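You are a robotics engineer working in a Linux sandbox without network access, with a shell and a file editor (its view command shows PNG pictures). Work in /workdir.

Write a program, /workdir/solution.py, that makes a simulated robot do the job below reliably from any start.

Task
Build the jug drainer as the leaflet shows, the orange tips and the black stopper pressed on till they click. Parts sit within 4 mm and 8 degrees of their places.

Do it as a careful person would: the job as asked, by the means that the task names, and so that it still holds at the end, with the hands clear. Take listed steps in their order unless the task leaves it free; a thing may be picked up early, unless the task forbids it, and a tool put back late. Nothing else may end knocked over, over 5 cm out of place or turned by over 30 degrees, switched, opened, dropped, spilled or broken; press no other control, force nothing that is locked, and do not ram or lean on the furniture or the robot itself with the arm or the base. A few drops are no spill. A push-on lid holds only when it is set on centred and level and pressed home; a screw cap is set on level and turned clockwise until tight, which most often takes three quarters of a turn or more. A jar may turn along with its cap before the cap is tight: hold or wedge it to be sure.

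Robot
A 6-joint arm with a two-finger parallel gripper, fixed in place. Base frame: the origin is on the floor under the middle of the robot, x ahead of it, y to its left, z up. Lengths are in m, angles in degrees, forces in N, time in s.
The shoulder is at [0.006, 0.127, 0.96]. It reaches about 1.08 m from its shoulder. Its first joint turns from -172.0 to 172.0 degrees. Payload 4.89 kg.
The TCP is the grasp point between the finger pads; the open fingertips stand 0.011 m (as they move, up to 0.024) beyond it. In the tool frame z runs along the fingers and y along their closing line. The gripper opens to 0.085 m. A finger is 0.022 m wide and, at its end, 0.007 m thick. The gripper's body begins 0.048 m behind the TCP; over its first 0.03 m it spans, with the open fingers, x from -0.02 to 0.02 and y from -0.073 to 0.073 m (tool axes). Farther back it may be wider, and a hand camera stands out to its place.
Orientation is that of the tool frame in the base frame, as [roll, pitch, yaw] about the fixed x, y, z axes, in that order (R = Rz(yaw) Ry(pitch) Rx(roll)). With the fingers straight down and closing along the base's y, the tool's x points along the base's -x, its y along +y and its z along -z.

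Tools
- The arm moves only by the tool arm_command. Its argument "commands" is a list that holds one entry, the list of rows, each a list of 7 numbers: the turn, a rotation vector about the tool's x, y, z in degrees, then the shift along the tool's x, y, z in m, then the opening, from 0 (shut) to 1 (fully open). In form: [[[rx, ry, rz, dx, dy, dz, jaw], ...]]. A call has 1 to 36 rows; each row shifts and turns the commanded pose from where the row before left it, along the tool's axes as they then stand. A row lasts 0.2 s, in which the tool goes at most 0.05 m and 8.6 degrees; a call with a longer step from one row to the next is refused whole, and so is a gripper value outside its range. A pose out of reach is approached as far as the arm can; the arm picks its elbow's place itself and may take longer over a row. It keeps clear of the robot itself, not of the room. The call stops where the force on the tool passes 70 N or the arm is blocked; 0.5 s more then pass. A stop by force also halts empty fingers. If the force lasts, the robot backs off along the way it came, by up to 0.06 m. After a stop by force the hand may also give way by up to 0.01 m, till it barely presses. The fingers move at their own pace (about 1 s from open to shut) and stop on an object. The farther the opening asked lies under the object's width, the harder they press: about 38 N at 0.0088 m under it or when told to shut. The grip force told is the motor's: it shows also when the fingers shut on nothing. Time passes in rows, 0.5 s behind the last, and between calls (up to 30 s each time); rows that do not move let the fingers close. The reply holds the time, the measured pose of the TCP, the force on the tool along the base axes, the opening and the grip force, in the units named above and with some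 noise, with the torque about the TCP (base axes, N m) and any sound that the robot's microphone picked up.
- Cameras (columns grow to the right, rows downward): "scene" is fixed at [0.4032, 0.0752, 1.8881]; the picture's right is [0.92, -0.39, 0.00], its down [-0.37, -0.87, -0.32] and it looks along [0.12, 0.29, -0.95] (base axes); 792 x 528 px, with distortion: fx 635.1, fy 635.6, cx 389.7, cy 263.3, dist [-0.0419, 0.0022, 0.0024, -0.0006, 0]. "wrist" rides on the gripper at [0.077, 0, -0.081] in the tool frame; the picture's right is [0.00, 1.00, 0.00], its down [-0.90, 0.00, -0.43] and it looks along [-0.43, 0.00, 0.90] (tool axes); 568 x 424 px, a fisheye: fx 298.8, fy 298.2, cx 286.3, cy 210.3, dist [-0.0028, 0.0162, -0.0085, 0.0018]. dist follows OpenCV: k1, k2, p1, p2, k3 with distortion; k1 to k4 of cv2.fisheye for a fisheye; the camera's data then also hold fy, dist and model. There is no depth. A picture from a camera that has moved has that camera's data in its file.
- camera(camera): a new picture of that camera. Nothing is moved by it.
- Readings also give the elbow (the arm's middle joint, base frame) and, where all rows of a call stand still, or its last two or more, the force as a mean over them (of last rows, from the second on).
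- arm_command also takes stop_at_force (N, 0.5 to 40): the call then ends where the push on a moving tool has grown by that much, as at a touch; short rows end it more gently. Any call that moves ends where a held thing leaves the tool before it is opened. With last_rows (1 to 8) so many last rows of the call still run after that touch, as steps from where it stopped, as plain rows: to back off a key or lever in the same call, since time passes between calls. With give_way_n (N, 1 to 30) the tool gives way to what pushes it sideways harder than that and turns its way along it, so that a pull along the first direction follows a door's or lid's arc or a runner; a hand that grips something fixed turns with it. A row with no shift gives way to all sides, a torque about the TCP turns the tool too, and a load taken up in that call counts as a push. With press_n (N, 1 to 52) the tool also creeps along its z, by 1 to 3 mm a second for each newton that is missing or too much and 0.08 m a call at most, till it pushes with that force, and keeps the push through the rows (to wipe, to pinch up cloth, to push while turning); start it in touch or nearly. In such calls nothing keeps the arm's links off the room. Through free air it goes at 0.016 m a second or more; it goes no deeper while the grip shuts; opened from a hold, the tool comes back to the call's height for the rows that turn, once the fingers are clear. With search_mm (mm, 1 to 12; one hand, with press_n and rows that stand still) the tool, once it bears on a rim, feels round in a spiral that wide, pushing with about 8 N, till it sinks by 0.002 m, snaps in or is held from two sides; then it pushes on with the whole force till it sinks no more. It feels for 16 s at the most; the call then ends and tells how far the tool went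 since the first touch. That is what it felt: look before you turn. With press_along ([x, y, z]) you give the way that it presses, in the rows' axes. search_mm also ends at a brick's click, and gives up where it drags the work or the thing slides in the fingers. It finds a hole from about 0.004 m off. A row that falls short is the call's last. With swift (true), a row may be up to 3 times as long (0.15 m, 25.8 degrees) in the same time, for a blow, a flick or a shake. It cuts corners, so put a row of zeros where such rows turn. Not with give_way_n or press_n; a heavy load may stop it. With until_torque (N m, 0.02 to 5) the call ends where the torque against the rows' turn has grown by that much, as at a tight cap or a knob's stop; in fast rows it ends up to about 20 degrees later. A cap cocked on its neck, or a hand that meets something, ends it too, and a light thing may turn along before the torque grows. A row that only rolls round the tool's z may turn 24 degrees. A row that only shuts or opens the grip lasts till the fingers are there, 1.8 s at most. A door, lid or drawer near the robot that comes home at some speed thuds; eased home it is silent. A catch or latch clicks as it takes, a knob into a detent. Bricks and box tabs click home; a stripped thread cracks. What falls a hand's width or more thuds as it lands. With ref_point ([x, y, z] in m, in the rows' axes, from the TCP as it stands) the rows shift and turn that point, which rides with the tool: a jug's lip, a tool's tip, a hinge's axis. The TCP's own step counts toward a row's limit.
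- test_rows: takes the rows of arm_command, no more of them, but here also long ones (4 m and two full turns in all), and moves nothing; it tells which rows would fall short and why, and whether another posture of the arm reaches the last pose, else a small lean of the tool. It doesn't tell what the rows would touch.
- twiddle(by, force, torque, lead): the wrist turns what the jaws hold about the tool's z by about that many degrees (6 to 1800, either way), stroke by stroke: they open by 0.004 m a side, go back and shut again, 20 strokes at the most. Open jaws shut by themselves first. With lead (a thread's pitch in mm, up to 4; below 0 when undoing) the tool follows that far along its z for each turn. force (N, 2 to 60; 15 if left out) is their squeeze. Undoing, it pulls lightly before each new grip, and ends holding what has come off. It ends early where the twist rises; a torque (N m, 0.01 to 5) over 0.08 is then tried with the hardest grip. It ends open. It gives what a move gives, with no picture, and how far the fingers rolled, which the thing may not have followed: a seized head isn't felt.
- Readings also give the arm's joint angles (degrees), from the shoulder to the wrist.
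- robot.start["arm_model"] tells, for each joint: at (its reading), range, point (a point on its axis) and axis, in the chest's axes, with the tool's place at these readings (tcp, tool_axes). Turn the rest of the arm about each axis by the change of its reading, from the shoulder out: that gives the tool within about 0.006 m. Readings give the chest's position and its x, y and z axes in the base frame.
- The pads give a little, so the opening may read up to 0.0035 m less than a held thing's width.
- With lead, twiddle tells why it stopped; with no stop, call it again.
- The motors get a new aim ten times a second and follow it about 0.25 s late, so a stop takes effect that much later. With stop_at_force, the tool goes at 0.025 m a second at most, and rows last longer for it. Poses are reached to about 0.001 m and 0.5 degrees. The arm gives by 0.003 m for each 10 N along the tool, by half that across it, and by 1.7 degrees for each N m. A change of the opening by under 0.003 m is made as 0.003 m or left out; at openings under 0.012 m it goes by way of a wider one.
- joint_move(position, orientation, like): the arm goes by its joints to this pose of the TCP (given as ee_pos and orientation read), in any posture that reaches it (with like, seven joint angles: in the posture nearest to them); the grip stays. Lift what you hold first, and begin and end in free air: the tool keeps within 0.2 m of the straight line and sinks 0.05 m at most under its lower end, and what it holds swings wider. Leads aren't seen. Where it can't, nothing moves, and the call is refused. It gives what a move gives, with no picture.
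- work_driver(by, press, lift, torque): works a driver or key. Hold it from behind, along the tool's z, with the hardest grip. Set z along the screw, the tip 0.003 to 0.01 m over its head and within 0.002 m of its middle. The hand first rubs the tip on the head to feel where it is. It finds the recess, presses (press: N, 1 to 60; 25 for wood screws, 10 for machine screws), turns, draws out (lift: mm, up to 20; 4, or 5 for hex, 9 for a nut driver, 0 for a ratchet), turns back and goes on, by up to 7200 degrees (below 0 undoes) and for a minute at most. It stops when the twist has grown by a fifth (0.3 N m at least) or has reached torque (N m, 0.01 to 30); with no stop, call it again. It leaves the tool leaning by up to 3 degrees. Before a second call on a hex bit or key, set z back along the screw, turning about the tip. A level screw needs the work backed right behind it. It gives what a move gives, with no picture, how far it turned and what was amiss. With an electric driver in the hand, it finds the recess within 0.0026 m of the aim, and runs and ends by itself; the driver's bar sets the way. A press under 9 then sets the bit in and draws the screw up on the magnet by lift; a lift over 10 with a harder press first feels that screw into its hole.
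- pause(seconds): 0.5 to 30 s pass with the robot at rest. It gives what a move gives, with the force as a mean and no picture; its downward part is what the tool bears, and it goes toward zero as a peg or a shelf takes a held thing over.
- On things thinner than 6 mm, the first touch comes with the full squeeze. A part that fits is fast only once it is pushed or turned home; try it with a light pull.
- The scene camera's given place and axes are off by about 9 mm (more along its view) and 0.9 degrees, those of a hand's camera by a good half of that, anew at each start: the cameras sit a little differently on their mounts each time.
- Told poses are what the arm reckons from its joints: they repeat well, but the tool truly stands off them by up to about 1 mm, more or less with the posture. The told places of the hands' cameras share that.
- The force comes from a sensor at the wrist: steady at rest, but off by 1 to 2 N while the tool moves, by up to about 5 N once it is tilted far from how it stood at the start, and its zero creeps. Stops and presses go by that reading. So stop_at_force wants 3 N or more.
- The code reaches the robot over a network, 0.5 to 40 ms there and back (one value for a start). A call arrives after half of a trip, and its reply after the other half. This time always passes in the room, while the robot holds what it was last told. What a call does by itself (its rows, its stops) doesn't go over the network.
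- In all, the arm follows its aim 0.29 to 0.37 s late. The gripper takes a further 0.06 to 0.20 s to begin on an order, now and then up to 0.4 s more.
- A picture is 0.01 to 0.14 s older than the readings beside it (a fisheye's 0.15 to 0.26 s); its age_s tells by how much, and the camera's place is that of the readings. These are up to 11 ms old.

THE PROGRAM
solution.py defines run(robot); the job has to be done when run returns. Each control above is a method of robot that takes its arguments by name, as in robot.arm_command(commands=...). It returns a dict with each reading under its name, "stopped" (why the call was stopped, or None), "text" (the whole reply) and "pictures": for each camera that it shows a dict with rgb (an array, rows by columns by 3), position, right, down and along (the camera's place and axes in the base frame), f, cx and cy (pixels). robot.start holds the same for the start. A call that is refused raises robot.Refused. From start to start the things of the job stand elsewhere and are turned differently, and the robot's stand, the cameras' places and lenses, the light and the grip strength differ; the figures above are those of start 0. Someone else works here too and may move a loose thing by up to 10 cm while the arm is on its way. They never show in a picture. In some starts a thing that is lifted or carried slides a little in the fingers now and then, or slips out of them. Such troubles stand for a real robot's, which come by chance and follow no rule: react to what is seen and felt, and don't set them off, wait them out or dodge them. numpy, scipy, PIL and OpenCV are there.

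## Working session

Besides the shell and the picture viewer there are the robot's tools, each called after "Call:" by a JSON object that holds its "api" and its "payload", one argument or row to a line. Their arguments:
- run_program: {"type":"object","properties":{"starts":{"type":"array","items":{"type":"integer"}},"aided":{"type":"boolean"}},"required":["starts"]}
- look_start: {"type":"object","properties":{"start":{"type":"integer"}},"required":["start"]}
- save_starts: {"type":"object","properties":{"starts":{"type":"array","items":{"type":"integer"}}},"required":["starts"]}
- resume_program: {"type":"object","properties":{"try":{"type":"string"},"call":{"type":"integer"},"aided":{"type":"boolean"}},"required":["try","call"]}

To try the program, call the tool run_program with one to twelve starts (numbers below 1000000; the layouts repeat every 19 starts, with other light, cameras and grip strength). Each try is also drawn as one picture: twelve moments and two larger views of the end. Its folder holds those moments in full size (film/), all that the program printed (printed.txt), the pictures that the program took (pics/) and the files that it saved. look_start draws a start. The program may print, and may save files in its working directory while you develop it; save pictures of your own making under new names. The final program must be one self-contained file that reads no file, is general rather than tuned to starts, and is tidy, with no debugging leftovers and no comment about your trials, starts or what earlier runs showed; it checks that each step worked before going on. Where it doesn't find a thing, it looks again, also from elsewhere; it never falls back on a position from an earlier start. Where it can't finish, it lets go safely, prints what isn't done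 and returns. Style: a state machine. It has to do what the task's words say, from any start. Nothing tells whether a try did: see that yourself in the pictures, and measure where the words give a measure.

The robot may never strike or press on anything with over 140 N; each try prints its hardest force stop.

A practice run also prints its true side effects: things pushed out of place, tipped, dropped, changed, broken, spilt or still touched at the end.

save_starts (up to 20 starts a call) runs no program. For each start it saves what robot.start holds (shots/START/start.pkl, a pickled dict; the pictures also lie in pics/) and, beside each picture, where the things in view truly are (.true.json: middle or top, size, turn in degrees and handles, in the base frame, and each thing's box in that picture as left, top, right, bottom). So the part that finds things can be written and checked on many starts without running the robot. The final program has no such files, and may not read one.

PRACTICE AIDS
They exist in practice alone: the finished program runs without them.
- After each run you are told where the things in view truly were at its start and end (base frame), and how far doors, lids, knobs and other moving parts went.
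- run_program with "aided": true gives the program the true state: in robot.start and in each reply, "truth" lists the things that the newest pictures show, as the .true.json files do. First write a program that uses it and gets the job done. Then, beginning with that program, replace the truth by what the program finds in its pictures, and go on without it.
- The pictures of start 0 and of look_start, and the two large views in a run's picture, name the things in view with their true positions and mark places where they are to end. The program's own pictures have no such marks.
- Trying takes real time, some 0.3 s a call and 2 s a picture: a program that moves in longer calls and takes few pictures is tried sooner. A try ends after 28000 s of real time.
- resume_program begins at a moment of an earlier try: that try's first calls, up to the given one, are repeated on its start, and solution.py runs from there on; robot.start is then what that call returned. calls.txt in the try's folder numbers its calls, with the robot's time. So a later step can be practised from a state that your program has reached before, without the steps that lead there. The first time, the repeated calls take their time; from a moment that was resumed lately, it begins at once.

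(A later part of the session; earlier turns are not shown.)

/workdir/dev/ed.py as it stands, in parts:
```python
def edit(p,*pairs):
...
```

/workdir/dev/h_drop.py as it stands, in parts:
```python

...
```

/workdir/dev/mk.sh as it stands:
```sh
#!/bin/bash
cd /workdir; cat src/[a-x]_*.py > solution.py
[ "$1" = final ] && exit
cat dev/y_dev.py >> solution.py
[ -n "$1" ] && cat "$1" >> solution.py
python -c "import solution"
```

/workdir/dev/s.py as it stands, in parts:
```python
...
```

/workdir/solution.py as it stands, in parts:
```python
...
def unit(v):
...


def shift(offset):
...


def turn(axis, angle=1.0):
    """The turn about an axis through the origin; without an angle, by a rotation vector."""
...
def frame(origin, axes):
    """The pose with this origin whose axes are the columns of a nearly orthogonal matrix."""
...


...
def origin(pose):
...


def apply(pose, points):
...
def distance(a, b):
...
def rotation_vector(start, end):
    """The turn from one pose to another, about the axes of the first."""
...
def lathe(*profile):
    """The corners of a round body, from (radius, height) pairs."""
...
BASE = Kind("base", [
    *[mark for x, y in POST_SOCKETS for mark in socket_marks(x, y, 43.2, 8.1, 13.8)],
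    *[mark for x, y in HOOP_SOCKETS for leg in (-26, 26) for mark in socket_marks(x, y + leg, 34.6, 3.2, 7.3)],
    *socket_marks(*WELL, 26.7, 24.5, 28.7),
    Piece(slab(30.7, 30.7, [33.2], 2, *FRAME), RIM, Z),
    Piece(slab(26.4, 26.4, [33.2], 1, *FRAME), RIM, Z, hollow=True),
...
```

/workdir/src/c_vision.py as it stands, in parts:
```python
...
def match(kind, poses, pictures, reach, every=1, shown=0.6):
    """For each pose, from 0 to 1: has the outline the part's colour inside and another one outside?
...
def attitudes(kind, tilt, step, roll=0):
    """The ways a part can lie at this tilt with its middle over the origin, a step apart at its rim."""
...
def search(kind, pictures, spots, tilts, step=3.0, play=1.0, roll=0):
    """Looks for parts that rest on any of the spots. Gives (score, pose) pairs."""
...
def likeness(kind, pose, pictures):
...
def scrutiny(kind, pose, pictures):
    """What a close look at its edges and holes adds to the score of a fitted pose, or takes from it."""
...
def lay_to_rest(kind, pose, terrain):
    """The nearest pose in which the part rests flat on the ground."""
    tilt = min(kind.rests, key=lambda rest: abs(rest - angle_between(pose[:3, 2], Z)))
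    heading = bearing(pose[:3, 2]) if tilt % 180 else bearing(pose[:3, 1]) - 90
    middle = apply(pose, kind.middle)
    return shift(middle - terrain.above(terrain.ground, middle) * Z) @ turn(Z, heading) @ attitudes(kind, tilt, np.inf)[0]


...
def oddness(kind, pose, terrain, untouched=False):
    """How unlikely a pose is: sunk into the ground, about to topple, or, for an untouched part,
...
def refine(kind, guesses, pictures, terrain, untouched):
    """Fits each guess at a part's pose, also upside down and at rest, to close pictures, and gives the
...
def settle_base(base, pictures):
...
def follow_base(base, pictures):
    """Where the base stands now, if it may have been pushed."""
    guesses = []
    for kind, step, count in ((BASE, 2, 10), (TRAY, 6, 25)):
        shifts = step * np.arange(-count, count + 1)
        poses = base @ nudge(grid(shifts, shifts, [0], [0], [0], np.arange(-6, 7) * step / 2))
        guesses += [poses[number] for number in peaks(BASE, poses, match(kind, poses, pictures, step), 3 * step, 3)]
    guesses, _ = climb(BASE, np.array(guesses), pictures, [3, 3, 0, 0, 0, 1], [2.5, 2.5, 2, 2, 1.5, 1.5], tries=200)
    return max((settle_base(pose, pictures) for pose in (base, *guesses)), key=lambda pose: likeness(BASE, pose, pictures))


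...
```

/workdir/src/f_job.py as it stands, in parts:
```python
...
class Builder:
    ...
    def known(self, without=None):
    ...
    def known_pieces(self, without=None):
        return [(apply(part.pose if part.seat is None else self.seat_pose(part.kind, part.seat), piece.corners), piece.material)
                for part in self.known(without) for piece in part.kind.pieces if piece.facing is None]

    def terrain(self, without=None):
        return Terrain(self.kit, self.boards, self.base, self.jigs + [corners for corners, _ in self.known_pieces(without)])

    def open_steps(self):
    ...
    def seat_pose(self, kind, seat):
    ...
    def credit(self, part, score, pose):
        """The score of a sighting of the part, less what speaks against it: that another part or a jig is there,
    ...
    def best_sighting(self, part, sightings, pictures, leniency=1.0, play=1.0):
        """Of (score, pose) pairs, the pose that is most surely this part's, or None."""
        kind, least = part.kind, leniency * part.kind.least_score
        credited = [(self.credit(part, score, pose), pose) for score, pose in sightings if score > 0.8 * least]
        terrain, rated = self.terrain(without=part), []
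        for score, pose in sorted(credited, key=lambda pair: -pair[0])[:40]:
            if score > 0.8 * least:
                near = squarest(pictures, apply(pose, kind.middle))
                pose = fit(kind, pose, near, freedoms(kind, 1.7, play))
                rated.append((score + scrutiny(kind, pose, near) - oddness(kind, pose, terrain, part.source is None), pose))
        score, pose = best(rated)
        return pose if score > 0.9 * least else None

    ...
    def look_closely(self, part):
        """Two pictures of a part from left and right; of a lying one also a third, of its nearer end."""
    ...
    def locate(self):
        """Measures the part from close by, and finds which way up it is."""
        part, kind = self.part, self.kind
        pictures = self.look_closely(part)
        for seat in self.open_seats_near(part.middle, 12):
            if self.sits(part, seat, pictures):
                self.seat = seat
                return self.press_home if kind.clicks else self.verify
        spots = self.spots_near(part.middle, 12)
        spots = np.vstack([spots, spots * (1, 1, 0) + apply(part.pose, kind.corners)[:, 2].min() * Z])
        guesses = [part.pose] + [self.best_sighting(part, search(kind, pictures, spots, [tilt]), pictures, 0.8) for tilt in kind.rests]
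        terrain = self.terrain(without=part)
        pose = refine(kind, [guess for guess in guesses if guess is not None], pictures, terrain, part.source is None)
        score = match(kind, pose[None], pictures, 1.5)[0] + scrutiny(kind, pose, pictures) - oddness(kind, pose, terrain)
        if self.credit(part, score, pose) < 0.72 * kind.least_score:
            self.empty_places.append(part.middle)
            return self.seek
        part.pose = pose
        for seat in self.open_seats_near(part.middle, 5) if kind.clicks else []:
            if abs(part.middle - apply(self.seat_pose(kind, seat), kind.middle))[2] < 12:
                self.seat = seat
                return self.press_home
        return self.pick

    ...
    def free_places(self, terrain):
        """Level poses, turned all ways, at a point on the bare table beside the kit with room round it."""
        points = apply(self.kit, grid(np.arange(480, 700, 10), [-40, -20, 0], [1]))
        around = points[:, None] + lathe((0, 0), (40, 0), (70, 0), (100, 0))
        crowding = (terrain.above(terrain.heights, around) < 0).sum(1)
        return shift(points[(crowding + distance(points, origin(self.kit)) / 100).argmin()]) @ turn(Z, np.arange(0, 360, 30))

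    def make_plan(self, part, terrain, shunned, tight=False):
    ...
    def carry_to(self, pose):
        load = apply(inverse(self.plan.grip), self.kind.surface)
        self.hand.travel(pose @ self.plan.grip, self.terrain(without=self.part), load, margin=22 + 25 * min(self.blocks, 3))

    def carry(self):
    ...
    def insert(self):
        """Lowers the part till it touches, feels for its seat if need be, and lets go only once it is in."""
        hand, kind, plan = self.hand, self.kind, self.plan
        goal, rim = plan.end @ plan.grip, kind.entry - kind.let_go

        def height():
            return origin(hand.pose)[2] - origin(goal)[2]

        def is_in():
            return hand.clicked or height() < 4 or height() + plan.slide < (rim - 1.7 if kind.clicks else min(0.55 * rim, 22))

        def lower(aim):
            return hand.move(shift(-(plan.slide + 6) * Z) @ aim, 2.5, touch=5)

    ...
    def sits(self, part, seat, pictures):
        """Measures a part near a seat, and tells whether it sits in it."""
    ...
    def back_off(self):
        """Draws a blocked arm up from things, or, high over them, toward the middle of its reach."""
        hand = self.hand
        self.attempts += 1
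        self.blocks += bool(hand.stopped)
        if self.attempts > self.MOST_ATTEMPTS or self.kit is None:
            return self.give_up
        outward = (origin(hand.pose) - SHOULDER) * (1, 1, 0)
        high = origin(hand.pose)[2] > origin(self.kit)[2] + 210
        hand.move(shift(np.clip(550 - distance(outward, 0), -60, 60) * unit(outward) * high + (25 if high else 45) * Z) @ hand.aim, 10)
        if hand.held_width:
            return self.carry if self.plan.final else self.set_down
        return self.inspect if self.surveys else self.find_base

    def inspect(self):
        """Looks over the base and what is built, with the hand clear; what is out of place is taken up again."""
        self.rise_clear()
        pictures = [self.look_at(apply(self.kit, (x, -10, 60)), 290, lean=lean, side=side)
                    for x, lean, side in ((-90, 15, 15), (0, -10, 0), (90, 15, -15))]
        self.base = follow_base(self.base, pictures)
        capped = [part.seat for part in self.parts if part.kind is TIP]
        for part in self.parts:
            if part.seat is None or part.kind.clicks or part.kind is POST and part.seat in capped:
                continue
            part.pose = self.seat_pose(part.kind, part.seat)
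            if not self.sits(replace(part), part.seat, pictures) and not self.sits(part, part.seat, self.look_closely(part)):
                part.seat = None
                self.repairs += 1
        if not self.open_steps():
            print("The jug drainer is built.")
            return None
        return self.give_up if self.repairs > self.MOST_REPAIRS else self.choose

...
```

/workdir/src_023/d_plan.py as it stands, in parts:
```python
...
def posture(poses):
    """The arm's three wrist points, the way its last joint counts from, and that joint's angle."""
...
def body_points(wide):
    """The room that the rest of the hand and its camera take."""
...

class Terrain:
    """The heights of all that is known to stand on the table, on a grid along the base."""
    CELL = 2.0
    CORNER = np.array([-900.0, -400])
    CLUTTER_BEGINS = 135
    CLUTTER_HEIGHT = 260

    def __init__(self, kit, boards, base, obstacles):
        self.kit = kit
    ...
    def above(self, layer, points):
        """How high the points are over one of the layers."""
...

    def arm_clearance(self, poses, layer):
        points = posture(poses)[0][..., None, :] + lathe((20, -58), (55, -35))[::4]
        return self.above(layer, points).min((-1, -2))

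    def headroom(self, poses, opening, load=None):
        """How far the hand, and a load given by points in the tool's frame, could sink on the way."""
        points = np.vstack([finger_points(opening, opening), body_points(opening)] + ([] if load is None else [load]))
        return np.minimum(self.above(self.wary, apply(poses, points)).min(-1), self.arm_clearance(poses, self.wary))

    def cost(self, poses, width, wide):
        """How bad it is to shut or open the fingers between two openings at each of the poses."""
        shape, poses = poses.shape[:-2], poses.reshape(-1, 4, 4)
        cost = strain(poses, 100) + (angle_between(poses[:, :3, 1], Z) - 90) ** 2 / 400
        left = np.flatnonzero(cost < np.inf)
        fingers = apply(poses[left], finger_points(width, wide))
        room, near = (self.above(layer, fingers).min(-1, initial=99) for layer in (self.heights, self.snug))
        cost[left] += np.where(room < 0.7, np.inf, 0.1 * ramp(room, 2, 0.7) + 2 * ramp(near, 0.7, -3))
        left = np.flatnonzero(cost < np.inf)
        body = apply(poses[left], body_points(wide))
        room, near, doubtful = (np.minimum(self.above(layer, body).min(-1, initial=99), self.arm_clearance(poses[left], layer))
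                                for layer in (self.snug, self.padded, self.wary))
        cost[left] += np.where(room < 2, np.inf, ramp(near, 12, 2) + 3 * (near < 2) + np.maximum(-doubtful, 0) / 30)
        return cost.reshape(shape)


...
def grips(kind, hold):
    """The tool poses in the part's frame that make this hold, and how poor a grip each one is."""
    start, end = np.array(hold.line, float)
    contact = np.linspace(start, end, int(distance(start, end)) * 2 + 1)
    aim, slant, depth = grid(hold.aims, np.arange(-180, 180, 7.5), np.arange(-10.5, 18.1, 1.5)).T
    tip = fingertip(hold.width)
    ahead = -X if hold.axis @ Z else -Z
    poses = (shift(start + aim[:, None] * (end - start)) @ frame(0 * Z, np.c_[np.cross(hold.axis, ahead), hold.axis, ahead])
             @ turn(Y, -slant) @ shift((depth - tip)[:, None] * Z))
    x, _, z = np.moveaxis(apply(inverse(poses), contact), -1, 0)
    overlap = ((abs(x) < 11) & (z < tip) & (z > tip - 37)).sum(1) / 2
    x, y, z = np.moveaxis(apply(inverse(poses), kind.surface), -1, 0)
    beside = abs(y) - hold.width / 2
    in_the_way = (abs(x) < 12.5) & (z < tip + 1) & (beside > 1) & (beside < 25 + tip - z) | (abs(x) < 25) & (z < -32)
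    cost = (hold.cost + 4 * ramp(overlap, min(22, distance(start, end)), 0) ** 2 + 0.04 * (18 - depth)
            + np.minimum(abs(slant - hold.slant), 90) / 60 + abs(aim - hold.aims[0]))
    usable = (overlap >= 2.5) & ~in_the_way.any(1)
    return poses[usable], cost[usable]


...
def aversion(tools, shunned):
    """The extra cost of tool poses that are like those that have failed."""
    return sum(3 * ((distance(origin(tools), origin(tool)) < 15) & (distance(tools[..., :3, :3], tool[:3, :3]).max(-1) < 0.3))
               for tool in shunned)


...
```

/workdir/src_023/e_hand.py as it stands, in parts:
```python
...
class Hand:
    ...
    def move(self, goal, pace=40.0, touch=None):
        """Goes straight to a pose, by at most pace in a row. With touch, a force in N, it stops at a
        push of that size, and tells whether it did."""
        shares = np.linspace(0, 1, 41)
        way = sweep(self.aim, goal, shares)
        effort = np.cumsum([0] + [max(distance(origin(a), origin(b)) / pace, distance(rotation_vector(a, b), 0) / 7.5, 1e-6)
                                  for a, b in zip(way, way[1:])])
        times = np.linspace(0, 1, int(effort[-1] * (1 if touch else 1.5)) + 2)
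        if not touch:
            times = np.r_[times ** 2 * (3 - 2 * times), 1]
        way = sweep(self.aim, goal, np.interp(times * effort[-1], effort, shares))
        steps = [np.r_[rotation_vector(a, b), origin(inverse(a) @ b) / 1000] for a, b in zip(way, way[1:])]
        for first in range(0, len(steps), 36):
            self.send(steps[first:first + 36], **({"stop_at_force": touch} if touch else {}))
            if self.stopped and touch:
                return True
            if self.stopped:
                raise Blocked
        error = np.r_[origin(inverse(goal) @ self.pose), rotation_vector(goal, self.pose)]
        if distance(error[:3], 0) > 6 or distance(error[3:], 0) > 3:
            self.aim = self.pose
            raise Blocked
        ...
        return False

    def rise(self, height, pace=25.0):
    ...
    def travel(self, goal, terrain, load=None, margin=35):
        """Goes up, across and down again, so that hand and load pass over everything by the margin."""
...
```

```bash
cd /workdir; export OMP_NUM_THREADS=1 OPENBLAS_NUM_THREADS=1; python - <<'EOF'
import sys;sys.path.insert(0,'dev')
from ed import edit
edit('src/c_vision.py',
("    return shift(middle - terrain.above(terrain.ground, middle) * Z) @ turn(Z, heading) @ attitudes(kind, tilt, np.inf)[0]\n",
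"    spot = middle - terrain.above(terrain.ground, middle) * Z\n    return shift(spot) @ turn(Z, heading) @ attitudes(kind, tilt, np.inf)[0]\n"),
("    return max((settle_base(pose, pictures) for pose in (base, *guesses)), key=lambda pose: likeness(BASE, pose, pictures))\n",
"    settled = [settle_base(pose, pictures) for pose in (base, *guesses)]\n    return max(settled, key=lambda pose: likeness(BASE, pose, pictures))\n"))
edit('src/d_plan.py',
("""        body = apply(poses[left], body_points(wide))
        room, near, doubtful = (np.minimum(self.above(layer, body).min(-1, initial=99), self.arm_clearance(poses[left], layer))
                                for layer in (self.snug, self.padded, self.wary))
""","""        body = np.concatenate([apply(poses[left], body_points(wide)), wrist_points(poses[left])], -2)
        room, near, doubtful = (self.above(layer, body).min(-1) for layer in (self.snug, self.padded, self.wary))
"""),
(("    def arm_clearance(","    def headroom"),""),
("        return np.minimum(self.above(self.wary, apply(poses, points)).min(-1), self.arm_clearance(poses, self.wary))\n",
"        return self.above(self.wary, np.concatenate([apply(poses, points), wrist_points(poses)], -2)).min(-1)\n"),
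("class Terrain:",'''def wrist_points(poses):
    """The underside of the arm's wrist at each of the tool poses."""
    underside = lathe((20, -58), (55, -35))[::4]
    return (posture(poses)[0][:, :, None] + underside).reshape(len(poses), 3 * len(underside), 3)


class Terrain:'''),
("""    poses = (shift(start + aim[:, None] * (end - start)) @ frame(0 * Z, np.c_[np.cross(hold.axis, ahead), hold.axis, ahead])
             @ turn(Y, -slant) @ shift((depth - tip)[:, None] * Z))
""","""    square = frame(0 * Z, np.c_[np.cross(hold.axis, ahead), hold.axis, ahead])
    poses = shift(start + aim[:, None] * (end - start)) @ square @ turn(Y, -slant) @ shift((depth - tip)[:, None] * Z)
"""),
("""    return sum(3 * ((distance(origin(tools), origin(tool)) < 15) & (distance(tools[..., :3, :3], tool[:3, :3]).max(-1) < 0.3))
               for tool in shunned)
""","""    return 3 * sum((distance(origin(tools), origin(tool)) < 15)
                   & (distance(tools[..., :3, :3], tool[:3, :3]).max(-1) < 0.3) for tool in shunned)
"""))
edit('src/e_hand.py',
("""        effort = np.cumsum([0] + [max(distance(origin(a), origin(b)) / pace, distance(rotation_vector(a, b), 0) / 7.5, 1e-6)
                                  for a, b in zip(way, way[1:])])
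""","""        turns = distance([rotation_vector(a, b) for a, b in zip(way, way[1:])], 0)
        shifts = distance(origin(way[1:]), origin(way[:-1]))
        effort = np.r_[0, np.cumsum(np.maximum(shifts / pace, turns / 7.5) + 1e-6)]
"""))
edit('src/f_job.py',
("""        return [(apply(part.pose if part.seat is None else self.seat_pose(part.kind, part.seat), piece.corners), piece.material)
                for part in self.known(without) for piece in part.kind.pieces if piece.facing is None]
""","""        for part in self.known(without):
            pose = part.pose if part.seat is None else self.seat_pose(part.kind, part.seat)
            for piece in part.kind.pieces:
                if piece.facing is None:
                    yield apply(pose, piece.corners), piece.material
"""),
("        return Terrain(self.kit, self.boards, self.base, self.jigs + [corners for corners, _ in self.known_pieces(without)])\n",
"        obstacles = self.jigs + [corners for corners, _ in self.known_pieces(without)]\n        return Terrain(self.kit, self.boards, self.base, obstacles)\n"),
("                rated.append((score + scrutiny(kind, pose, near) - oddness(kind, pose, terrain, part.source is None), pose))\n",
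"                score += scrutiny(kind, pose, near) - oddness(kind, pose, terrain, part.source is None)\n                rated.append((score, pose))\n"),
(("        guesses = [part.pose] + [self.best_sighting","        if self.credit(part, score, pose) < 0.72"),
"""        sightings = [self.best_sighting(part, search(kind, pictures, spots, [tilt]), pictures, 0.8)
                     for tilt in kind.rests]
        guesses = [pose for pose in (part.pose, *sightings) if pose is not None]
        terrain = self.terrain(without=part)
        pose = refine(kind, guesses, pictures, terrain, part.source is None)
        score = match(kind, pose[None], pictures, 1.5)[0]
        score += scrutiny(kind, pose, pictures) - oddness(kind, pose, terrain)
"""),
("        return shift(points[(crowding + distance(points, origin(self.kit)) / 100).argmin()]) @ turn(Z, np.arange(0, 360, 30))\n",
"        place = points[(crowding + distance(points, origin(self.kit)) / 100).argmin()]\n        return shift(place) @ turn(Z, np.arange(0, 360, 30))\n"),
("""        self.hand.travel(pose @ self.plan.grip, self.terrain(without=self.part), load, margin=22 + 25 * min(self.blocks, 3))
""","""        margin = 22 + 25 * min(self.blocks, 3)
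        self.hand.travel(pose @ self.plan.grip, self.terrain(without=self.part), load, margin)
"""),
("""        goal, rim = plan.end @ plan.grip, kind.entry - kind.let_go
""","""        goal, rim = plan.end @ plan.grip, kind.entry - kind.let_go
        engaged = rim - 1.7 if kind.clicks else min(0.55 * rim, 22)
"""),
("height() + plan.slide < (rim - 1.7 if kind.clicks else min(0.55 * rim, 22))","height() + plan.slide < engaged"),
("""        high = origin(hand.pose)[2] > origin(self.kit)[2] + 210
        hand.move(shift(np.clip(550 - distance(outward, 0), -60, 60) * unit(outward) * high + (25 if high else 45) * Z) @ hand.aim, 10)
""","""        if origin(hand.pose)[2] > origin(self.kit)[2] + 210:
            hand.move(shift(np.clip(550 - distance(outward, 0), -60, 60) * unit(outward) + 25 * Z) @ hand.aim, 10)
        else:
            hand.rise(45, 10)
"""),
("""            if not self.sits(replace(part), part.seat, pictures) and not self.sits(part, part.seat, self.look_closely(part)):
""","""            if self.sits(replace(part), part.seat, pictures):
                continue
            if not self.sits(part, part.seat, self.look_closely(part)):
"""))
EOF
dev/mk.sh final; awk 'length>120{print FILENAME":"FNR": "length": "$0}' src/*.py; grep -n "arm_clearance\|headroom" src/*.py dev/t1[78].py; cat dev/t17.py | head -30; python -m pyflakes solution.py 2>&1 | head
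```

```text
src/d_plan.py:119:    def headroom(self, poses, opening, load=None):
src/e_hand.py:83:        needed = origin(way)[:, 2] + margin - terrain.headroom(way, max(self.gap, self.opening), load)
src/f_job.py:127:        cost += np.maximum(30 - terrain.headroom(poses, FULL_OPENING), 0) / 2
# collect the cases where pick had no plan, or a dear one
exec(open('/workdir/dev/tv.py').read())
cases=[]
for name in sys.argv[1:]:
    r=Run2(name);S=[l for l in r.log if l['tag']=='state'];seen=[]
    for s,n in zip(S,S[1:]):
        if s['name']!='pick': continue
        p=n['snap']['plan'];d=s['snap'];part=d['parts'][d['part']]
        if p is None or p['cost']>4:
            m=apply(part['pose'],KINDS[part['kind']].middle)
            if any(distance(m,o)<12 for o in seen): continue
            seen.append(m);ls=[l for l in r.log if l['tag']=='locate' and l['call']<=s['call']][-2:]
            cases.append(dict(name=name,call=s['call'],snap=d,cost=p and p['cost'],pics=[(r.shot(l),r.mount,r.white,l['tool'],l['gap']) for l in ls]))
pickle.dump(cases,open('/tmp/cases_%s.pkl'%sys.argv[1][:3],'wb'));ims=[]
for i,c in enumerate(cases):
    d=c['snap'];part=d['parts'][d['part']];k=KINDS[part['kind']];T=inverse(d['kit'])@part['pose']
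    print(i,c['name'][-2:],c['call'],k.name,apply(T,k.middle).round(),'tilt %.0f head %.0f'%(angle_between(T[:3,2],Z),bearing(T[:3,2])),c['cost'] and round(c['cost'],1))
    if c['cost'] is None:
        im=draw(Picture(*c['pics'][0]),[(k,part['pose'])],100,1.45);cv2.putText(im,str(i),(5,22),0,.8,(0,0,255),2);ims.append(im)
mont(ims,'/workdir/view/a.png',5)
python3.13: No module named pyflakes
```

```bash
cd /workdir; export OMP_NUM_THREADS=1 OPENBLAS_NUM_THREADS=1; python dev/t17.py 023_start67 023_start62 023_start65 2>&1 | tail; cat dev/t18.py | head -20; python dev/t18.py 023 | tail; dev/mk.sh dev/h_drop.py
```

```text
6 67 987 divider [405. -56.  11.] tilt 87 head -115 6.6
7 65 301 orange tip [59. -7. 32.] tilt 90 head 99 11.7
8 65 321 orange tip [645.  -2.  12.] tilt 90 head -15 6.6
Traceback (most recent call last):
  File "/workdir/dev/t17.py", line 20, in <module>
    mont(ims,'/workdir/view/a.png',5)
    ~~~~^^^^^^^^^^^^^^^^^^^^^^^^^^^^^
  File "/workdir/dev/mont.py", line 9, in mont
    h=max(i.shape[0] for i in ims);w=max(i.shape[1] for i in ims)
ValueError: max() iterable argument is empty
exec(open('/workdir/dev/tv.py').read())
cases=pickle.load(open('/tmp/cases_%s.pkl'%sys.argv[1],'rb'))
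for i,c in enumerate(cases):
    if len(sys.argv)>2 and str(i) not in sys.argv[2:]: continue
    b=Builder.__new__(Builder);b.hand=Hand.__new__(Hand);upgrade(b,c['snap']);t=time.time();part=b.part;k=b.kind;K=inverse(b.kit)
    ter=b.terrain(without=part);p=b.make_thorough_plan(part,ter,[]);s='%d %s %s tilt %.0f: '%(i,k.name,apply(K,part.middle).round(),part.tilt)
    if p: s+='c%.1f(%s) %s w%d/%d grip %s lean %.0f>%.0f endtilt %.0f'%(p.cost,c['cost'] and round(c['cost']),p.final,p.width,p.opening,origin(p.grip).round(),angle_between((p.start@p.grip)[:3,2],-Z),angle_between((p.end@p.grip)[:3,2],-Z),angle_between(p.end[:3,2],Z))
    else:
        q=plan_shove(k,part.pose,ter,b.terrain(),[])
        if q:
            n=b.make_thorough_plan(Part(k,shift(q[1]-8*unit(q[1]))@part.pose),ter,[])
            s+='SHOVE from %s by %s lean %.0f then %s'%(apply(K,origin(q[0])).round(),(K[:3,:3]@q[1]).round(),angle_between(q[0][:3,2],-Z),n and round(n.cost,1))
        else: s+='NONE'
    print(s,'%.0fs'%(time.time()-t),flush=True)
0 hoop [ 18. -60.  36.] tilt 100: c6.0(6) True w58/71 grip [18.  0. 64.] lean 40>60 endtilt 0 1s
1 hoop [-214.  163.    5.] tilt 89: c7.1(7) True w58/71 grip [21.  0. 65.] lean 29>60 endtilt 0 1s
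2 hoop [571.   1.   5.] tilt 88: c6.1(6) True w58/71 grip [19.  0. 64.] lean 28>60 endtilt 0 0s
3 hoop [  48. -104.   11.] tilt 94: c8.9(9) False w12/25 grip [-21.   8.  85.] lean 7>2 endtilt 88 2s
4 divider [375. -53.  19.] tilt 88: c14.4(14) False w45/58 grip [18.  4. 83.] lean 10>10 endtilt 88 2s
5 divider [389. -59.  11.] tilt 88: c8.8(9) True w45/58 grip [22.  0. 94.] lean 43>45 endtilt 0 1s
6 divider [405. -56.  11.] tilt 87: c6.6(7) True w45/58 grip [22.  0. 89.] lean 35>53 endtilt 0 1s
7 orange tip [59. -7. 32.] tilt 90: c11.7(12) False w24/37 grip [-15.   0.   5.] lean 7>8 endtilt 90 1s
8 orange tip [645.  -2.  12.] tilt 90: c6.6(7) False w24/37 grip [-19.   0.  12.] lean 15>45 endtilt 30 1s
```

Call:
{"api": "run_program", "payload": {
  "starts": [68,69,70,71,72,73,74],
  "aided": true
}}

```text
start 68: the program ran to its end; ended at 2400 s after 983 calls; force stops 0; side effects: jd hoop2 on the floor; picture: runs/024_start68/film.png
truly, at the start (base frame, m): jug drainer base middle [0.432, 0.446, 0.732], turned -48.0 degrees; jug post middle [0.179, 0.797, 0.794], turned -140.0 degrees; splash collar middle [0.125, 0.752, 0.724], turned -140.0 degrees; lid hoop middle [0.647, 0.154, 0.764], turned 137.0 degrees; jug post middle [0.234, 0.731, 0.794], turned -140.0 degrees; splash collar middle [0.181, 0.686, 0.724], turned -140.0 degrees; lid hoop middle [0.603, 0.195, 0.764], turned 137.0 degrees; jug post middle [0.289, 0.665, 0.794], turned -140.0 degrees; splash collar middle [0.236, 0.62, 0.724], turned -140.0 degrees; lid hoop middle [0.56, 0.236, 0.764], turned 137.0 degrees; drain disc middle [0.834, 0.059, 0.723], turned 157.0 degrees; spoon holder middle [0.641, 0.305, 0.754], turned 47.0 degrees; holder divider middle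 [0.707, 0.243, 0.764], turned 137.0 degrees; post tip middle [0.069, 0.704, 0.73], turned -140.0 degrees; post tip middle [0.124, 0.638, 0.73], turned -140.0 degrees; post tip middle [0.179, 0.572, 0.73], turned -140.0 degrees
truly, at the end (base frame, m): jug drainer base middle [0.435, 0.449, 0.732], turned -49.0 degrees; jug post middle [0.39, 0.567, 0.805], turned -150.0 degrees; splash collar middle [0.391, 0.567, 0.759], turned -142.0 degrees; lid hoop middle [0.316, 0.502, 0.775], turned 131.0 degrees; jug post middle [0.468, 0.478, 0.805], turned -139.0 degrees; splash collar middle [0.468, 0.477, 0.759], turned -134.0 degrees; lid hoop middle [0.292, 0.53, 0.775], turned 131.0 degrees; jug post middle [0.546, 0.389, 0.805], turned -142.0 degrees; splash collar middle [0.546, 0.389, 0.759], turned -154.0 degrees; lid hoop middle [0.206, 0.229, 0.005], turned -105.0 degrees; drain disc middle [0.834, 0.059, 0.723], turned 157.0 degrees; spoon holder middle [0.641, 0.305, 0.754], turned 47.0 degrees; holder divider middle [0.707, 0.243, 0.764], turned 137.0 degrees; post tip middle [0.391, 0.567, 0.881], turned -101.0 degrees; post tip middle [0.468, 0.478, 0.881], turned -140.0 degrees; post tip middle [0.546, 0.389, 0.881], turned -155.0 degrees
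Not done: hoop 3, stopper 1, drain disc 1, spoon holder 1, divider 1

start 69: the program ran to its end; ended at 1010 s after 557 calls; force stops 0; side effects: none; picture: runs/024_start69/film.png
truly, at the start (base frame, m): jug drainer base middle [0.569, 0.49, 0.732], turned -44.0 degrees; jug post middle [0.301, 0.838, 0.794], turned -136.0 degrees; splash collar middle [0.25, 0.79, 0.724], turned -136.0 degrees; lid hoop middle [0.771, 0.191, 0.764], turned 135.0 degrees; jug post middle [0.36, 0.776, 0.794], turned -136.0 degrees; splash collar middle [0.31, 0.728, 0.724], turned -136.0 degrees; lid hoop middle [0.728, 0.233, 0.764], turned 135.0 degrees; jug post middle [0.42, 0.714, 0.794], turned -136.0 degrees; splash collar middle [0.369, 0.666, 0.724], turned -136.0 degrees; lid hoop middle [0.686, 0.276, 0.764], turned 135.0 degrees; drain disc middle [0.942, 0.176, 0.727], turned 162.0 degrees; spoon holder middle [0.769, 0.342, 0.754], turned 45.0 degrees; holder divider middle [0.833, 0.278, 0.764], turned 135.0 degrees; post tip middle [0.197, 0.739, 0.73], turned -136.0 degrees; post tip middle [0.256, 0.677, 0.73], turned -136.0 degrees; post tip middle [0.315, 0.614, 0.73], turned -136.0 degrees
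truly, at the end (base frame, m): jug drainer base middle [0.569, 0.49, 0.732], turned -44.0 degrees; jug post middle [0.515, 0.604, 0.805], turned -151.0 degrees; splash collar middle [0.516, 0.604, 0.759], turned -146.0 degrees; lid hoop middle [0.475, 0.506, 0.776], turned 136.0 degrees; jug post middle [0.6, 0.522, 0.805], turned -165.0 degrees; splash collar middle [0.6, 0.523, 0.759], turned -148.0 degrees; lid hoop middle [0.447, 0.533, 0.775], turned 136.0 degrees; jug post middle [0.686, 0.441, 0.805], turned -151.0 degrees; splash collar middle [0.685, 0.441, 0.759], turned -119.0 degrees; lid hoop middle [0.42, 0.558, 0.775], turned 136.0 degrees; drain disc middle [0.523, 0.459, 0.743], turned -76.0 degrees; spoon holder middle [0.586, 0.398, 0.765], turned 137.0 degrees; holder divider middle [0.586, 0.398, 0.779], turned 137.0 degrees; post tip middle [0.515, 0.604, 0.881], turned -136.0 degrees; post tip middle [0.6, 0.522, 0.881], turned -147.0 degrees; post tip middle [0.686, 0.441, 0.881], turned -148.0 degrees
The jug drainer is built.

start 70: the program ran to its end; ended at 662 s after 288 calls; force stops 0; side effects: none; picture: runs/024_start70/film.png
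truly, at the start (base frame, m): jug drainer base middle [0.502, 0.431, 0.732], turned -45.0 degrees; jug post middle [0.228, 0.775, 0.794], turned -142.0 degrees; splash collar middle [0.173, 0.732, 0.724], turned -142.0 degrees; lid hoop middle [0.7, 0.12, 0.764], turned 135.0 degrees; jug post middle [0.281, 0.708, 0.794], turned -142.0 degrees; splash collar middle [0.226, 0.664, 0.724], turned -142.0 degrees; lid hoop middle [0.658, 0.163, 0.764], turned 135.0 degrees; jug post middle [0.335, 0.64, 0.794], turned -142.0 degrees; splash collar middle [0.28, 0.597, 0.724], turned -142.0 degrees; lid hoop middle [0.615, 0.205, 0.764], turned 135.0 degrees; drain disc middle [0.717, -0.012, 0.723], turned -107.0 degrees; spoon holder middle [0.699, 0.272, 0.754], turned 45.0 degrees; holder divider middle [0.763, 0.208, 0.764], turned 135.0 degrees; post tip middle [0.115, 0.686, 0.73], turned -142.0 degrees; post tip middle [0.168, 0.619, 0.73], turned -142.0 degrees; post tip middle [0.222, 0.551, 0.73], turned -142.0 degrees
truly, at the end (base frame, m): jug drainer base middle [0.502, 0.431, 0.732], turned -45.0 degrees; jug post middle [0.228, 0.775, 0.794], turned -142.0 degrees; splash collar middle [0.173, 0.732, 0.724], turned -142.0 degrees; jug post middle [0.281, 0.708, 0.794], turned -142.0 degrees; splash collar middle [0.226, 0.664, 0.724], turned -142.0 degrees; jug post middle [0.748, 0.449, 0.718], turned -157.0 degrees; splash collar middle [0.28, 0.597, 0.724], turned -142.0 degrees; lid hoop middle [0.615, 0.205, 0.764], turned 135.0 degrees; drain disc middle [0.717, -0.012, 0.723], turned -107.0 degrees; spoon holder middle [0.699, 0.272, 0.754], turned 45.0 degrees; post tip middle [0.115, 0.686, 0.73], turned -142.0 degrees; post tip middle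 [0.168, 0.619, 0.73], turned -142.0 degrees; post tip middle [0.222, 0.551, 0.73], turned -142.0 degrees; drain stopper middle [0.835, 0.042, 0.72], turned -96.0 degrees; jug lid middle [0.82, 0.467, 0.882], turned -65.0 degrees; jug middle [0.803, 0.458, 0.797], turned -65.0 degrees
Not done: post 1, post 2, post 3, collar 1, collar 2, collar 3, orange tip 1, orange tip 2, orange tip 3, hoop 1, hoop 2, hoop 3, stopper 1, drain disc 1, spoon holder 1, divider 1

start 71: the program ran to its end; ended at 1659 s after 866 calls; force stops 0; side effects: none; picture: runs/024_start71/film.png
truly, at the start (base frame, m): jug drainer base middle [0.467, 0.454, 0.732], turned -47.0 degrees; jug post middle [0.187, 0.806, 0.794], turned -134.0 degrees; splash collar middle [0.138, 0.755, 0.724], turned -134.0 degrees; lid hoop middle [0.665, 0.156, 0.764], turned 135.0 degrees; jug post middle [0.248, 0.746, 0.794], turned -134.0 degrees; splash collar middle [0.2, 0.696, 0.724], turned -134.0 degrees; lid hoop middle [0.622, 0.198, 0.764], turned 135.0 degrees; jug post middle [0.31, 0.686, 0.794], turned -134.0 degrees; splash collar middle [0.261, 0.636, 0.724], turned -134.0 degrees; lid hoop middle [0.58, 0.24, 0.764], turned 135.0 degrees; drain disc middle [0.687, 0.038, 0.728], turned 101.0 degrees; spoon holder middle [0.663, 0.307, 0.754], turned 45.0 degrees; holder divider middle [0.727, 0.243, 0.764], turned 135.0 degrees; post tip middle [0.086, 0.702, 0.73], turned -134.0 degrees; post tip middle [0.148, 0.642, 0.73], turned -134.0 degrees; post tip middle [0.21, 0.583, 0.73], turned -134.0 degrees
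truly, at the end (base frame, m): jug drainer base middle [0.467, 0.454, 0.732], turned -47.0 degrees; jug post middle [0.42, 0.571, 0.805], turned -136.0 degrees; splash collar middle [0.42, 0.571, 0.759], turned -137.0 degrees; lid hoop middle [0.372, 0.477, 0.775], turned 133.0 degrees; jug post middle [0.5, 0.484, 0.805], turned 11.0 degrees; splash collar middle [0.5, 0.485, 0.759], turned -145.0 degrees; lid hoop middle [0.348, 0.504, 0.775], turned 133.0 degrees; jug post middle [0.58, 0.398, 0.805], turned -150.0 degrees; splash collar middle [0.581, 0.397, 0.759], turned -147.0 degrees; lid hoop middle [0.323, 0.532, 0.775], turned 133.0 degrees; drain disc middle [0.42, 0.427, 0.743], turned 64.0 degrees; spoon holder middle [0.478, 0.361, 0.765], turned 133.0 degrees; holder divider middle [0.478, 0.361, 0.779], turned 133.0 degrees; post tip middle [0.42, 0.571, 0.881], turned -131.0 degrees; post tip middle [0.5, 0.484, 0.881], turned -132.0 degrees; post tip middle [0.58, 0.398, 0.881], turned -137.0 degrees
The jug drainer is built.

start 72: the program ran to its end; ended at 1185 s after 635 calls; force stops 0; side effects: none; picture: runs/024_start72/film.png
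truly, at the start (base frame, m): jug drainer base middle [0.335, 0.478, 0.732], turned -40.0 degrees; jug post middle [0.072, 0.868, 0.794], turned -134.0 degrees; splash collar middle [0.023, 0.818, 0.724], turned -134.0 degrees; lid hoop middle [0.559, 0.191, 0.764], turned 135.0 degrees; jug post middle [0.134, 0.808, 0.794], turned -134.0 degrees; splash collar middle [0.085, 0.758, 0.724], turned -134.0 degrees; lid hoop middle [0.516, 0.233, 0.764], turned 135.0 degrees; jug post middle [0.195, 0.747, 0.794], turned -134.0 degrees; splash collar middle [0.146, 0.697, 0.724], turned -134.0 degrees; lid hoop middle [0.474, 0.276, 0.764], turned 135.0 degrees; drain disc middle [0.627, 0.196, 0.732], turned -51.0 degrees; spoon holder middle [0.557, 0.342, 0.754], turned 45.0 degrees; holder divider middle [0.621, 0.278, 0.764], turned 135.0 degrees; post tip middle [-0.029, 0.765, 0.73], turned -134.0 degrees; post tip middle [0.033, 0.705, 0.73], turned -134.0 degrees; post tip middle [0.094, 0.645, 0.73], turned -134.0 degrees
truly, at the end (base frame, m): jug drainer base middle [0.335, 0.478, 0.732], turned -40.0 degrees; jug post middle [0.273, 0.588, 0.805], turned -138.0 degrees; splash collar middle [0.273, 0.588, 0.759], turned -144.0 degrees; lid hoop middle [0.235, 0.491, 0.775], turned 140.0 degrees; jug post middle [0.364, 0.512, 0.805], turned -145.0 degrees; splash collar middle [0.364, 0.512, 0.759], turned -143.0 degrees; lid hoop middle [0.21, 0.513, 0.775], turned 140.0 degrees; jug post middle [0.454, 0.436, 0.805], turned 54.0 degrees; splash collar middle [0.454, 0.435, 0.759], turned -143.0 degrees; lid hoop middle [0.182, 0.537, 0.775], turned 140.0 degrees; drain disc middle [0.29, 0.445, 0.743], turned -39.0 degrees; spoon holder middle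 [0.358, 0.388, 0.765], turned -40.0 degrees; holder divider middle [0.358, 0.388, 0.779], turned 140.0 degrees; post tip middle [0.273, 0.588, 0.881], turned -153.0 degrees; post tip middle [0.364, 0.512, 0.881], turned -144.0 degrees; post tip middle [0.454, 0.436, 0.881], turned -136.0 degrees
The jug drainer is built.

start 73: the program ran to its end; ended at 2069 s after 942 calls; force stops 0; side effects: none; picture: runs/024_start73/film.png
truly, at the start (base frame, m): jug drainer base middle [0.502, 0.573, 0.732], turned -45.0 degrees; jug post middle [0.198, 0.911, 0.794], turned -129.0 degrees; splash collar middle [0.154, 0.856, 0.724], turned -129.0 degrees; lid hoop middle [0.7, 0.262, 0.764], turned 135.0 degrees; jug post middle [0.265, 0.858, 0.794], turned -129.0 degrees; splash collar middle [0.222, 0.803, 0.724], turned -129.0 degrees; lid hoop middle [0.658, 0.304, 0.764], turned 135.0 degrees; jug post middle [0.332, 0.804, 0.794], turned -129.0 degrees; splash collar middle [0.289, 0.749, 0.724], turned -129.0 degrees; lid hoop middle [0.615, 0.347, 0.764], turned 135.0 degrees; drain disc middle [0.838, 0.15, 0.723], turned -178.0 degrees; spoon holder middle [0.699, 0.413, 0.754], turned 45.0 degrees; holder divider middle [0.763, 0.349, 0.764], turned 135.0 degrees; post tip middle [0.108, 0.798, 0.73], turned -129.0 degrees; post tip middle [0.176, 0.745, 0.73], turned -129.0 degrees; post tip middle [0.243, 0.691, 0.73], turned -129.0 degrees
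truly, at the end (base frame, m): jug drainer base middle [0.502, 0.573, 0.732], turned -45.0 degrees; jug post middle [0.451, 0.688, 0.805], turned -143.0 degrees; splash collar middle [0.451, 0.688, 0.759], turned -137.0 degrees; lid hoop middle [0.409, 0.59, 0.775], turned -45.0 degrees; jug post middle [0.534, 0.604, 0.805], turned -142.0 degrees; splash collar middle [0.534, 0.605, 0.759], turned -135.0 degrees; lid hoop middle [0.382, 0.611, 0.76], turned 130.0 degrees; jug post middle [0.617, 0.521, 0.805], turned -135.0 degrees; splash collar middle [0.618, 0.521, 0.759], turned -134.0 degrees; lid hoop middle [0.352, 0.647, 0.775], turned 135.0 degrees; drain disc middle [0.838, 0.15, 0.723], turned -178.0 degrees; spoon holder middle [0.699, 0.414, 0.754], turned 45.0 degrees; holder divider middle [0.763, 0.349, 0.764], turned 135.0 degrees; post tip middle [0.451, 0.688, 0.881], turned -139.0 degrees; post tip middle [0.534, 0.604, 0.881], turned -136.0 degrees; post tip middle [0.617, 0.521, 0.881], turned -135.0 degrees
Not done: hoop 2, stopper 1, drain disc 1, spoon holder 1, divider 1

start 74: the program ran to its end; ended at 919 s after 502 calls; force stops 0; side effects: none; picture: runs/024_start74/film.png
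truly, at the start (base frame, m): jug drainer base middle [0.467, 0.396, 0.732], turned -45.0 degrees; jug post middle [0.15, 0.736, 0.794], turned -129.0 degrees; splash collar middle [0.106, 0.681, 0.724], turned -129.0 degrees; lid hoop middle [0.665, 0.085, 0.764], turned 135.0 degrees; jug post middle [0.217, 0.681, 0.794], turned -129.0 degrees; splash collar middle [0.173, 0.627, 0.724], turned -129.0 degrees; lid hoop middle [0.622, 0.127, 0.764], turned 135.0 degrees; jug post middle [0.284, 0.627, 0.794], turned -129.0 degrees; splash collar middle [0.239, 0.572, 0.724], turned -129.0 degrees; lid hoop middle [0.58, 0.17, 0.764], turned 135.0 degrees; drain disc middle [0.859, 0.019, 0.723], turned 69.0 degrees; spoon holder middle [0.663, 0.236, 0.754], turned 45.0 degrees; holder divider middle [0.727, 0.172, 0.764], turned 135.0 degrees; post tip middle [0.059, 0.624, 0.73], turned -129.0 degrees; post tip middle [0.126, 0.57, 0.73], turned -129.0 degrees; post tip middle [0.192, 0.515, 0.73], turned -129.0 degrees
truly, at the end (base frame, m): jug drainer base middle [0.467, 0.396, 0.732], turned -45.0 degrees; jug post middle [0.415, 0.511, 0.805], turned -128.0 degrees; splash collar middle [0.415, 0.512, 0.759], turned -137.0 degrees; lid hoop middle [0.371, 0.415, 0.775], turned 135.0 degrees; jug post middle [0.498, 0.428, 0.805], turned -145.0 degrees; splash collar middle [0.498, 0.428, 0.759], turned -132.0 degrees; lid hoop middle [0.345, 0.441, 0.775], turned 135.0 degrees; jug post middle [0.582, 0.344, 0.805], turned -139.0 degrees; splash collar middle [0.582, 0.345, 0.759], turned -139.0 degrees; lid hoop middle [0.319, 0.468, 0.775], turned 135.0 degrees; drain disc middle [0.42, 0.366, 0.743], turned 66.0 degrees; spoon holder middle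 [0.482, 0.304, 0.765], turned 136.0 degrees; holder divider middle [0.482, 0.305, 0.779], turned 136.0 degrees; post tip middle [0.415, 0.511, 0.881], turned -126.0 degrees; post tip middle [0.498, 0.428, 0.881], turned -139.0 degrees; post tip middle [0.582, 0.344, 0.881], turned -135.0 degrees
The jug drainer is built.
```

```bash
cd /workdir; export OMP_NUM_THREADS=1 OPENBLAS_NUM_THREADS=1; python dev/s.py 024_start{68..74}; python dev/v.py 024_start68 400 1000 | cut -c1-900 | head -50
```

```text
024_start68 collar 0 125: lpIlsl=I; orange tip 2 305: lpcaihslpNIlpNIl=I; hoop 0 413: l~sSlslslslpIlslslsSlslsSl=I; hoop 2 693: slslslpIlpIlslslslslslpIlplslslslslslpIls!
024_start69 post 1 73: l~sl=I; collar 0 157: l~sl=I; divider 0 522: l=I
024_start70 post 0 44: l~slpBIlpBIlpBIlpBIlpBIlpBIlpBIlpBIlpBIlpBIlpB!
024_start71 post 1 71: l~slpdlpcaiaivIlpdlpcaiaivIlpdl=I; collar 1 340: l~sl=I; collar 2 402: lpIlsl~sl=I; hoop 2 635: l~sl=I; spoon holder 0 748: l~slpdl=I; divider 0 831: l=I
024_start72 post 0 44: l~slpcaiaivI; collar 1 198: l~sl=I; orange tip 2 346: lpIlsl~sl=I; divider 0 600: l=I
024_start73 post 0 44: lpcaRslvI; hoop 1 342: l=lslpdlpcaiaivIlsSlslslpNIlslpNIlslpNIlslplpNIlslpIlpNIlslslslpIls!; hoop 2 369: l~slpdlpcaiaivIlpcaiaivI
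024_start74 divider 0 465: l=I

orange tip 2: |VERIF401 [-117.6 51.4 170.6] tilt 1 ERR [-0.7 0.2 -0.1]/ 1 seat 2
orange tip 2: |INSPE406
hoop 0: |LOCAT413 [241.1 -47.3 54.5] tilt 1 ERR [-0.9 -0.3 0.9]/ 0 |PICK417 c0.3T w 58 lean 1->0 gap 57.6 [0. -0. 65.1] |CARRY424 > 426 {} {'thud, thud'} [0.6, -1.3, -1.2] z 865.4 DROPPED at [-16.2 -46.9 155.1] EXC Slipped err [386. 426. 865.4] self.carry_to(shift((self.kind.entry - self.kind.let_go + 20) * Z) @ s |RECOV426 |SEEK429
hoop 0: |SURVE439
hoop 0: |LOCAT460 [403.9 208.9 42.7] tilt 4 ERR [211.1 134.1 -11. ]/ 0 |SEEK464 [404.8 185.7 25.2] tilt 88 ERR [194.6 117.8 -28.4]/ 0
hoop 0: |LOCAT471 [404.8 185.7 25.2] tilt 88 ERR [194.6 117.8 -28.4]/ 0 |SEEK477 [420.3 169.2 29.7] tilt 98 ERR [192.8 95.2 -24. ]/ 0
hoop 0: |LOCAT484 [420.3 169.2 29.7] tilt 98 ERR [192.8 95.2 -24. ]/ 0 |SEEK490 [410.7 174.7 23.3] tilt 89 ERR [190.5 106. -30.4]/ 0
hoop 0: |LOCAT497 [410.8 173.3 24. ] tilt 92 ERR [189.4 105. -29.6]/ 0 |PICK503 F z 769.8 c12.7T w 12 lean 41->60 gap 25.2 [0. 17.1 94.9]
hoop 0: |INSPE511
hoop 0: |LOCAT521 [410.8 173.3 24. ] tilt 92 ERR [189.4 105. -29.6]/ 0 |SEEK527 [427.3 170.7 23.3] tilt 91 ERR [198.7 91. -30.4]/ 0
hoop 0: |LOCAT534 [427.3 170.7 23.3] tilt 91 ERR [198.7 91. -30.4]/ 0 |SEEK540 [394. 179.7 38.1] tilt 106 ERR [182.9 121.7 -15.6]/ 0
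hoop 0: |LOCAT547 [394. 179.7 38.1] tilt 106 ERR [182.9 121.7 -15.6]/ 0 |SEEK553
hoop 0: |SURVE560
hoop 0: |LOCAT582 [407.7 222.8 7.4] tilt 91 ERR [223.9 140.7 -46.3]/ 0 |SEEK588 [572.7 267.1 22.5] tilt 96 ERR [367.9 48.6 -31.1]/ 0
hoop 0: |LOCAT595 [572.7 267.1 22.5] tilt 96 ERR [367.9 48.6 -31.1]/ 0 |SEEK601
hoop 0: |SURVE608
hoop 0: |LOCAT630 [300.9 -42.4 54.5] tilt 0 ERR [0.1 -0.2 0.8]/ 0 |PICK634 c0.3T w 58 lean 0->0 gap 57.6 [-0. 0. 63.8] |CARRY641 |ALIGN644 slip [-2.1 0. -2. ] [0.4 1.1 0. ] goal z 796.1 |INSER648 F z 796.8 > 650 {P8, } {} [-1.0, -2.1, 6.9] z 796.7 |VERIF653 [-156.6 -46.4 67. ] tilt 1 ERR [-0.2 0.1 2.3]/ 0 seat 0
hoop 0: |INSPE659
hoop 1: |LOCAT666 [360.6 -37.7 54.5] tilt 0 ERR [-0.2 -0.1 0.8]/ 0 |PICK670 c0.3T w 58 lean 0->0 gap 57.6 [0. -0. 64.1] |CARRY677 |ALIGN680 slip [-0.1 -0. 0. ] [0.5 0.5 0. ] goal z 794.4 |INSER682 F z 794.4 > 684 {P8, } {} [1.1, -2.1, 6.6] z 794.2 |VERIF687 [-119.5 -47.5 64.9] tilt 1 ERR [-0. -0.1 0.3]/ 0 seat 1
hoop 2: |SEEK693 [121.2 -110.8 33.6] tilt 108 ERR [115.4 -220.5 -31.1]/ 0
hoop 2: |LOCAT702 [121.2 -110.8 33.6] tilt 108 ERR [115.4 -220.5 -31.1]/ 0 |SEEK708 [1.6 -104.9 36.1] tilt 101 ERR [39.1 -128.2 -28.6]/ 0
hoop 2: |LOCAT715 [1.6 -104.9 36.1] tilt 101 ERR [39.1 -128.2 -28.6]/ 0 |SEEK721 [-128.6 -100. 30.9] tilt 95 ERR [-45. -28.7 -33.8]/ 0
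hoop 2: |LOCAT728 [-129.9 -99.8 34.4] tilt 91 ERR [-45.7 -27.6 -30.2]/ 0 |PICK734 c5.2T w 12 lean 49->45 gap 24.8 [0. 14. 99.]
hoop 2: |INSPE744
hoop 2: |LOCAT752 [-129.2 -99.6 34.4] tilt 93 ERR [-45.1 -27.9 -30.3]/ 0 |PICK758 c8.5T w 12 lean 51->45 gap 24.8 [0. 16.1 101.1]
hoop 2: |INSPE768
hoop 2: |LOCAT776 [-129.2 -99.6 34.4] tilt 93 ERR [-45.1 -27.9 -30.3]/ 0 |SEEK782 [25.7 -107.2 46.3] tilt 98 ERR [53.7 -147.5 -18.4]/ 0
hoop 2: |LOCAT789 [25.7 -107.2 46.3] tilt 98 ERR [53.7 -147.5 -18.4]/ 0 |SEEK795 [-17.2 -103.5 33.4] tilt 102 ERR [27.5 -113.4 -31.3]/ 0
hoop 2: |LOCAT802 [-17.2 -103.5 33.4] tilt 102 ERR [27.5 -113.4 -31.3]/ 0 |SEEK808 [-54.1 -100.7 29.4] tilt 84 ERR [4.7 -84.2 -35.2]/ 0
hoop 2: |LOCAT815 [-54.1 -100.7 29.4] tilt 84 ERR [4.7 -84.2 -35.2]/ 0 |SEEK823 [30.8 -102.5 30.7] tilt 88 ERR [60.6 -148.2 -34. ]/ 0
hoop 2: |LOCAT830 [30.8 -102.5 30.7] tilt 88 ERR [60.6 -148.2 -34. ]/ 0 |SEEK836 [23.9 -105.3 40.6] tilt 97 ERR [53.9 -145. -24. ]/ 0
hoop 2: |LOCAT843 [27.1 -120.7 17.4] tilt 94 ERR [44.7 -157.7 -47.3]/ 0 |PICK849 c9.2F w 12 lean 9->2 gap 24.8 [-19.8 0. 85. ]
hoop 2: |INSPE860
hoop 2: |LOCAT869 [30.9 -121.2 15.9] tilt 92 ERR [46.9 -160.8 -48.7]/ 0 |PICK875 c12.7F w 12 lean 12->2 gap 85.2 [-19.8 -8. 85. ]
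hoop 2: |LOCAT880 [30.9 -121.2 15.9] tilt 92 ERR [46.9 -160.8 -48.7]/ 0 |SEEK887 [98.2 -109.2 42. ] tilt 96 ERR [101.1 -202.5 -22.6]/ 0
hoop 2: |LOCAT894 [98.2 -109.2 42. ] tilt 96 ERR [101.1 -202.5 -22.6]/ 0 |SEEK900 [-12.2 -107.6 43.2] tilt 102 ERR [27.9 -119.8 -21.5]/ 0
hoop 2: |LOCAT907 [-12.2 -107.6 43.2] tilt 102 ERR [27.9 -119.8 -21.5]/ 0 |SEEK913 [-34.2 -103.5 29.6] tilt 91 ERR [16. -100.8 -35.1]/ 0
hoop 2: |LOCAT920 [-34.2 -103.5 29.6] tilt 91 ERR [16. -100.8 -35.1]/ 0 |SEEK926 [-76.7 -100.2 29.2] tilt 91 ERR [-10.1 -67.2 -35.5]/ 0
hoop 2: |LOCAT933 [-76.7 -100.2 29.2] tilt 91 ERR [-10.1 -67.2 -35.5]/ 0 |SEEK939 [74.9 -106.7 41.7] tilt 97 ERR [87.2 -183.5 -22.9]/ 0
hoop 2: |LOCAT946 [74.4 -105.7 44.7] tilt 96 ERR [87.6 -182.5 -19.9]/ 0 |PICK952 c5.4T w 12 lean 61->38 gap 24.8 [0. 8.4 95.9]
hoop 2: |INSPE961
hoop 2: |LOCAT969 [74.4 -105.7 44.7] tilt 96 ERR [87.6 -182.5 -19.9]/ 0 |SEEK975 [-68.7 -101.7 32.2] tilt 96 ERR [-5.8 -74.1 -32.5]/ 0 |GIVE_982
```

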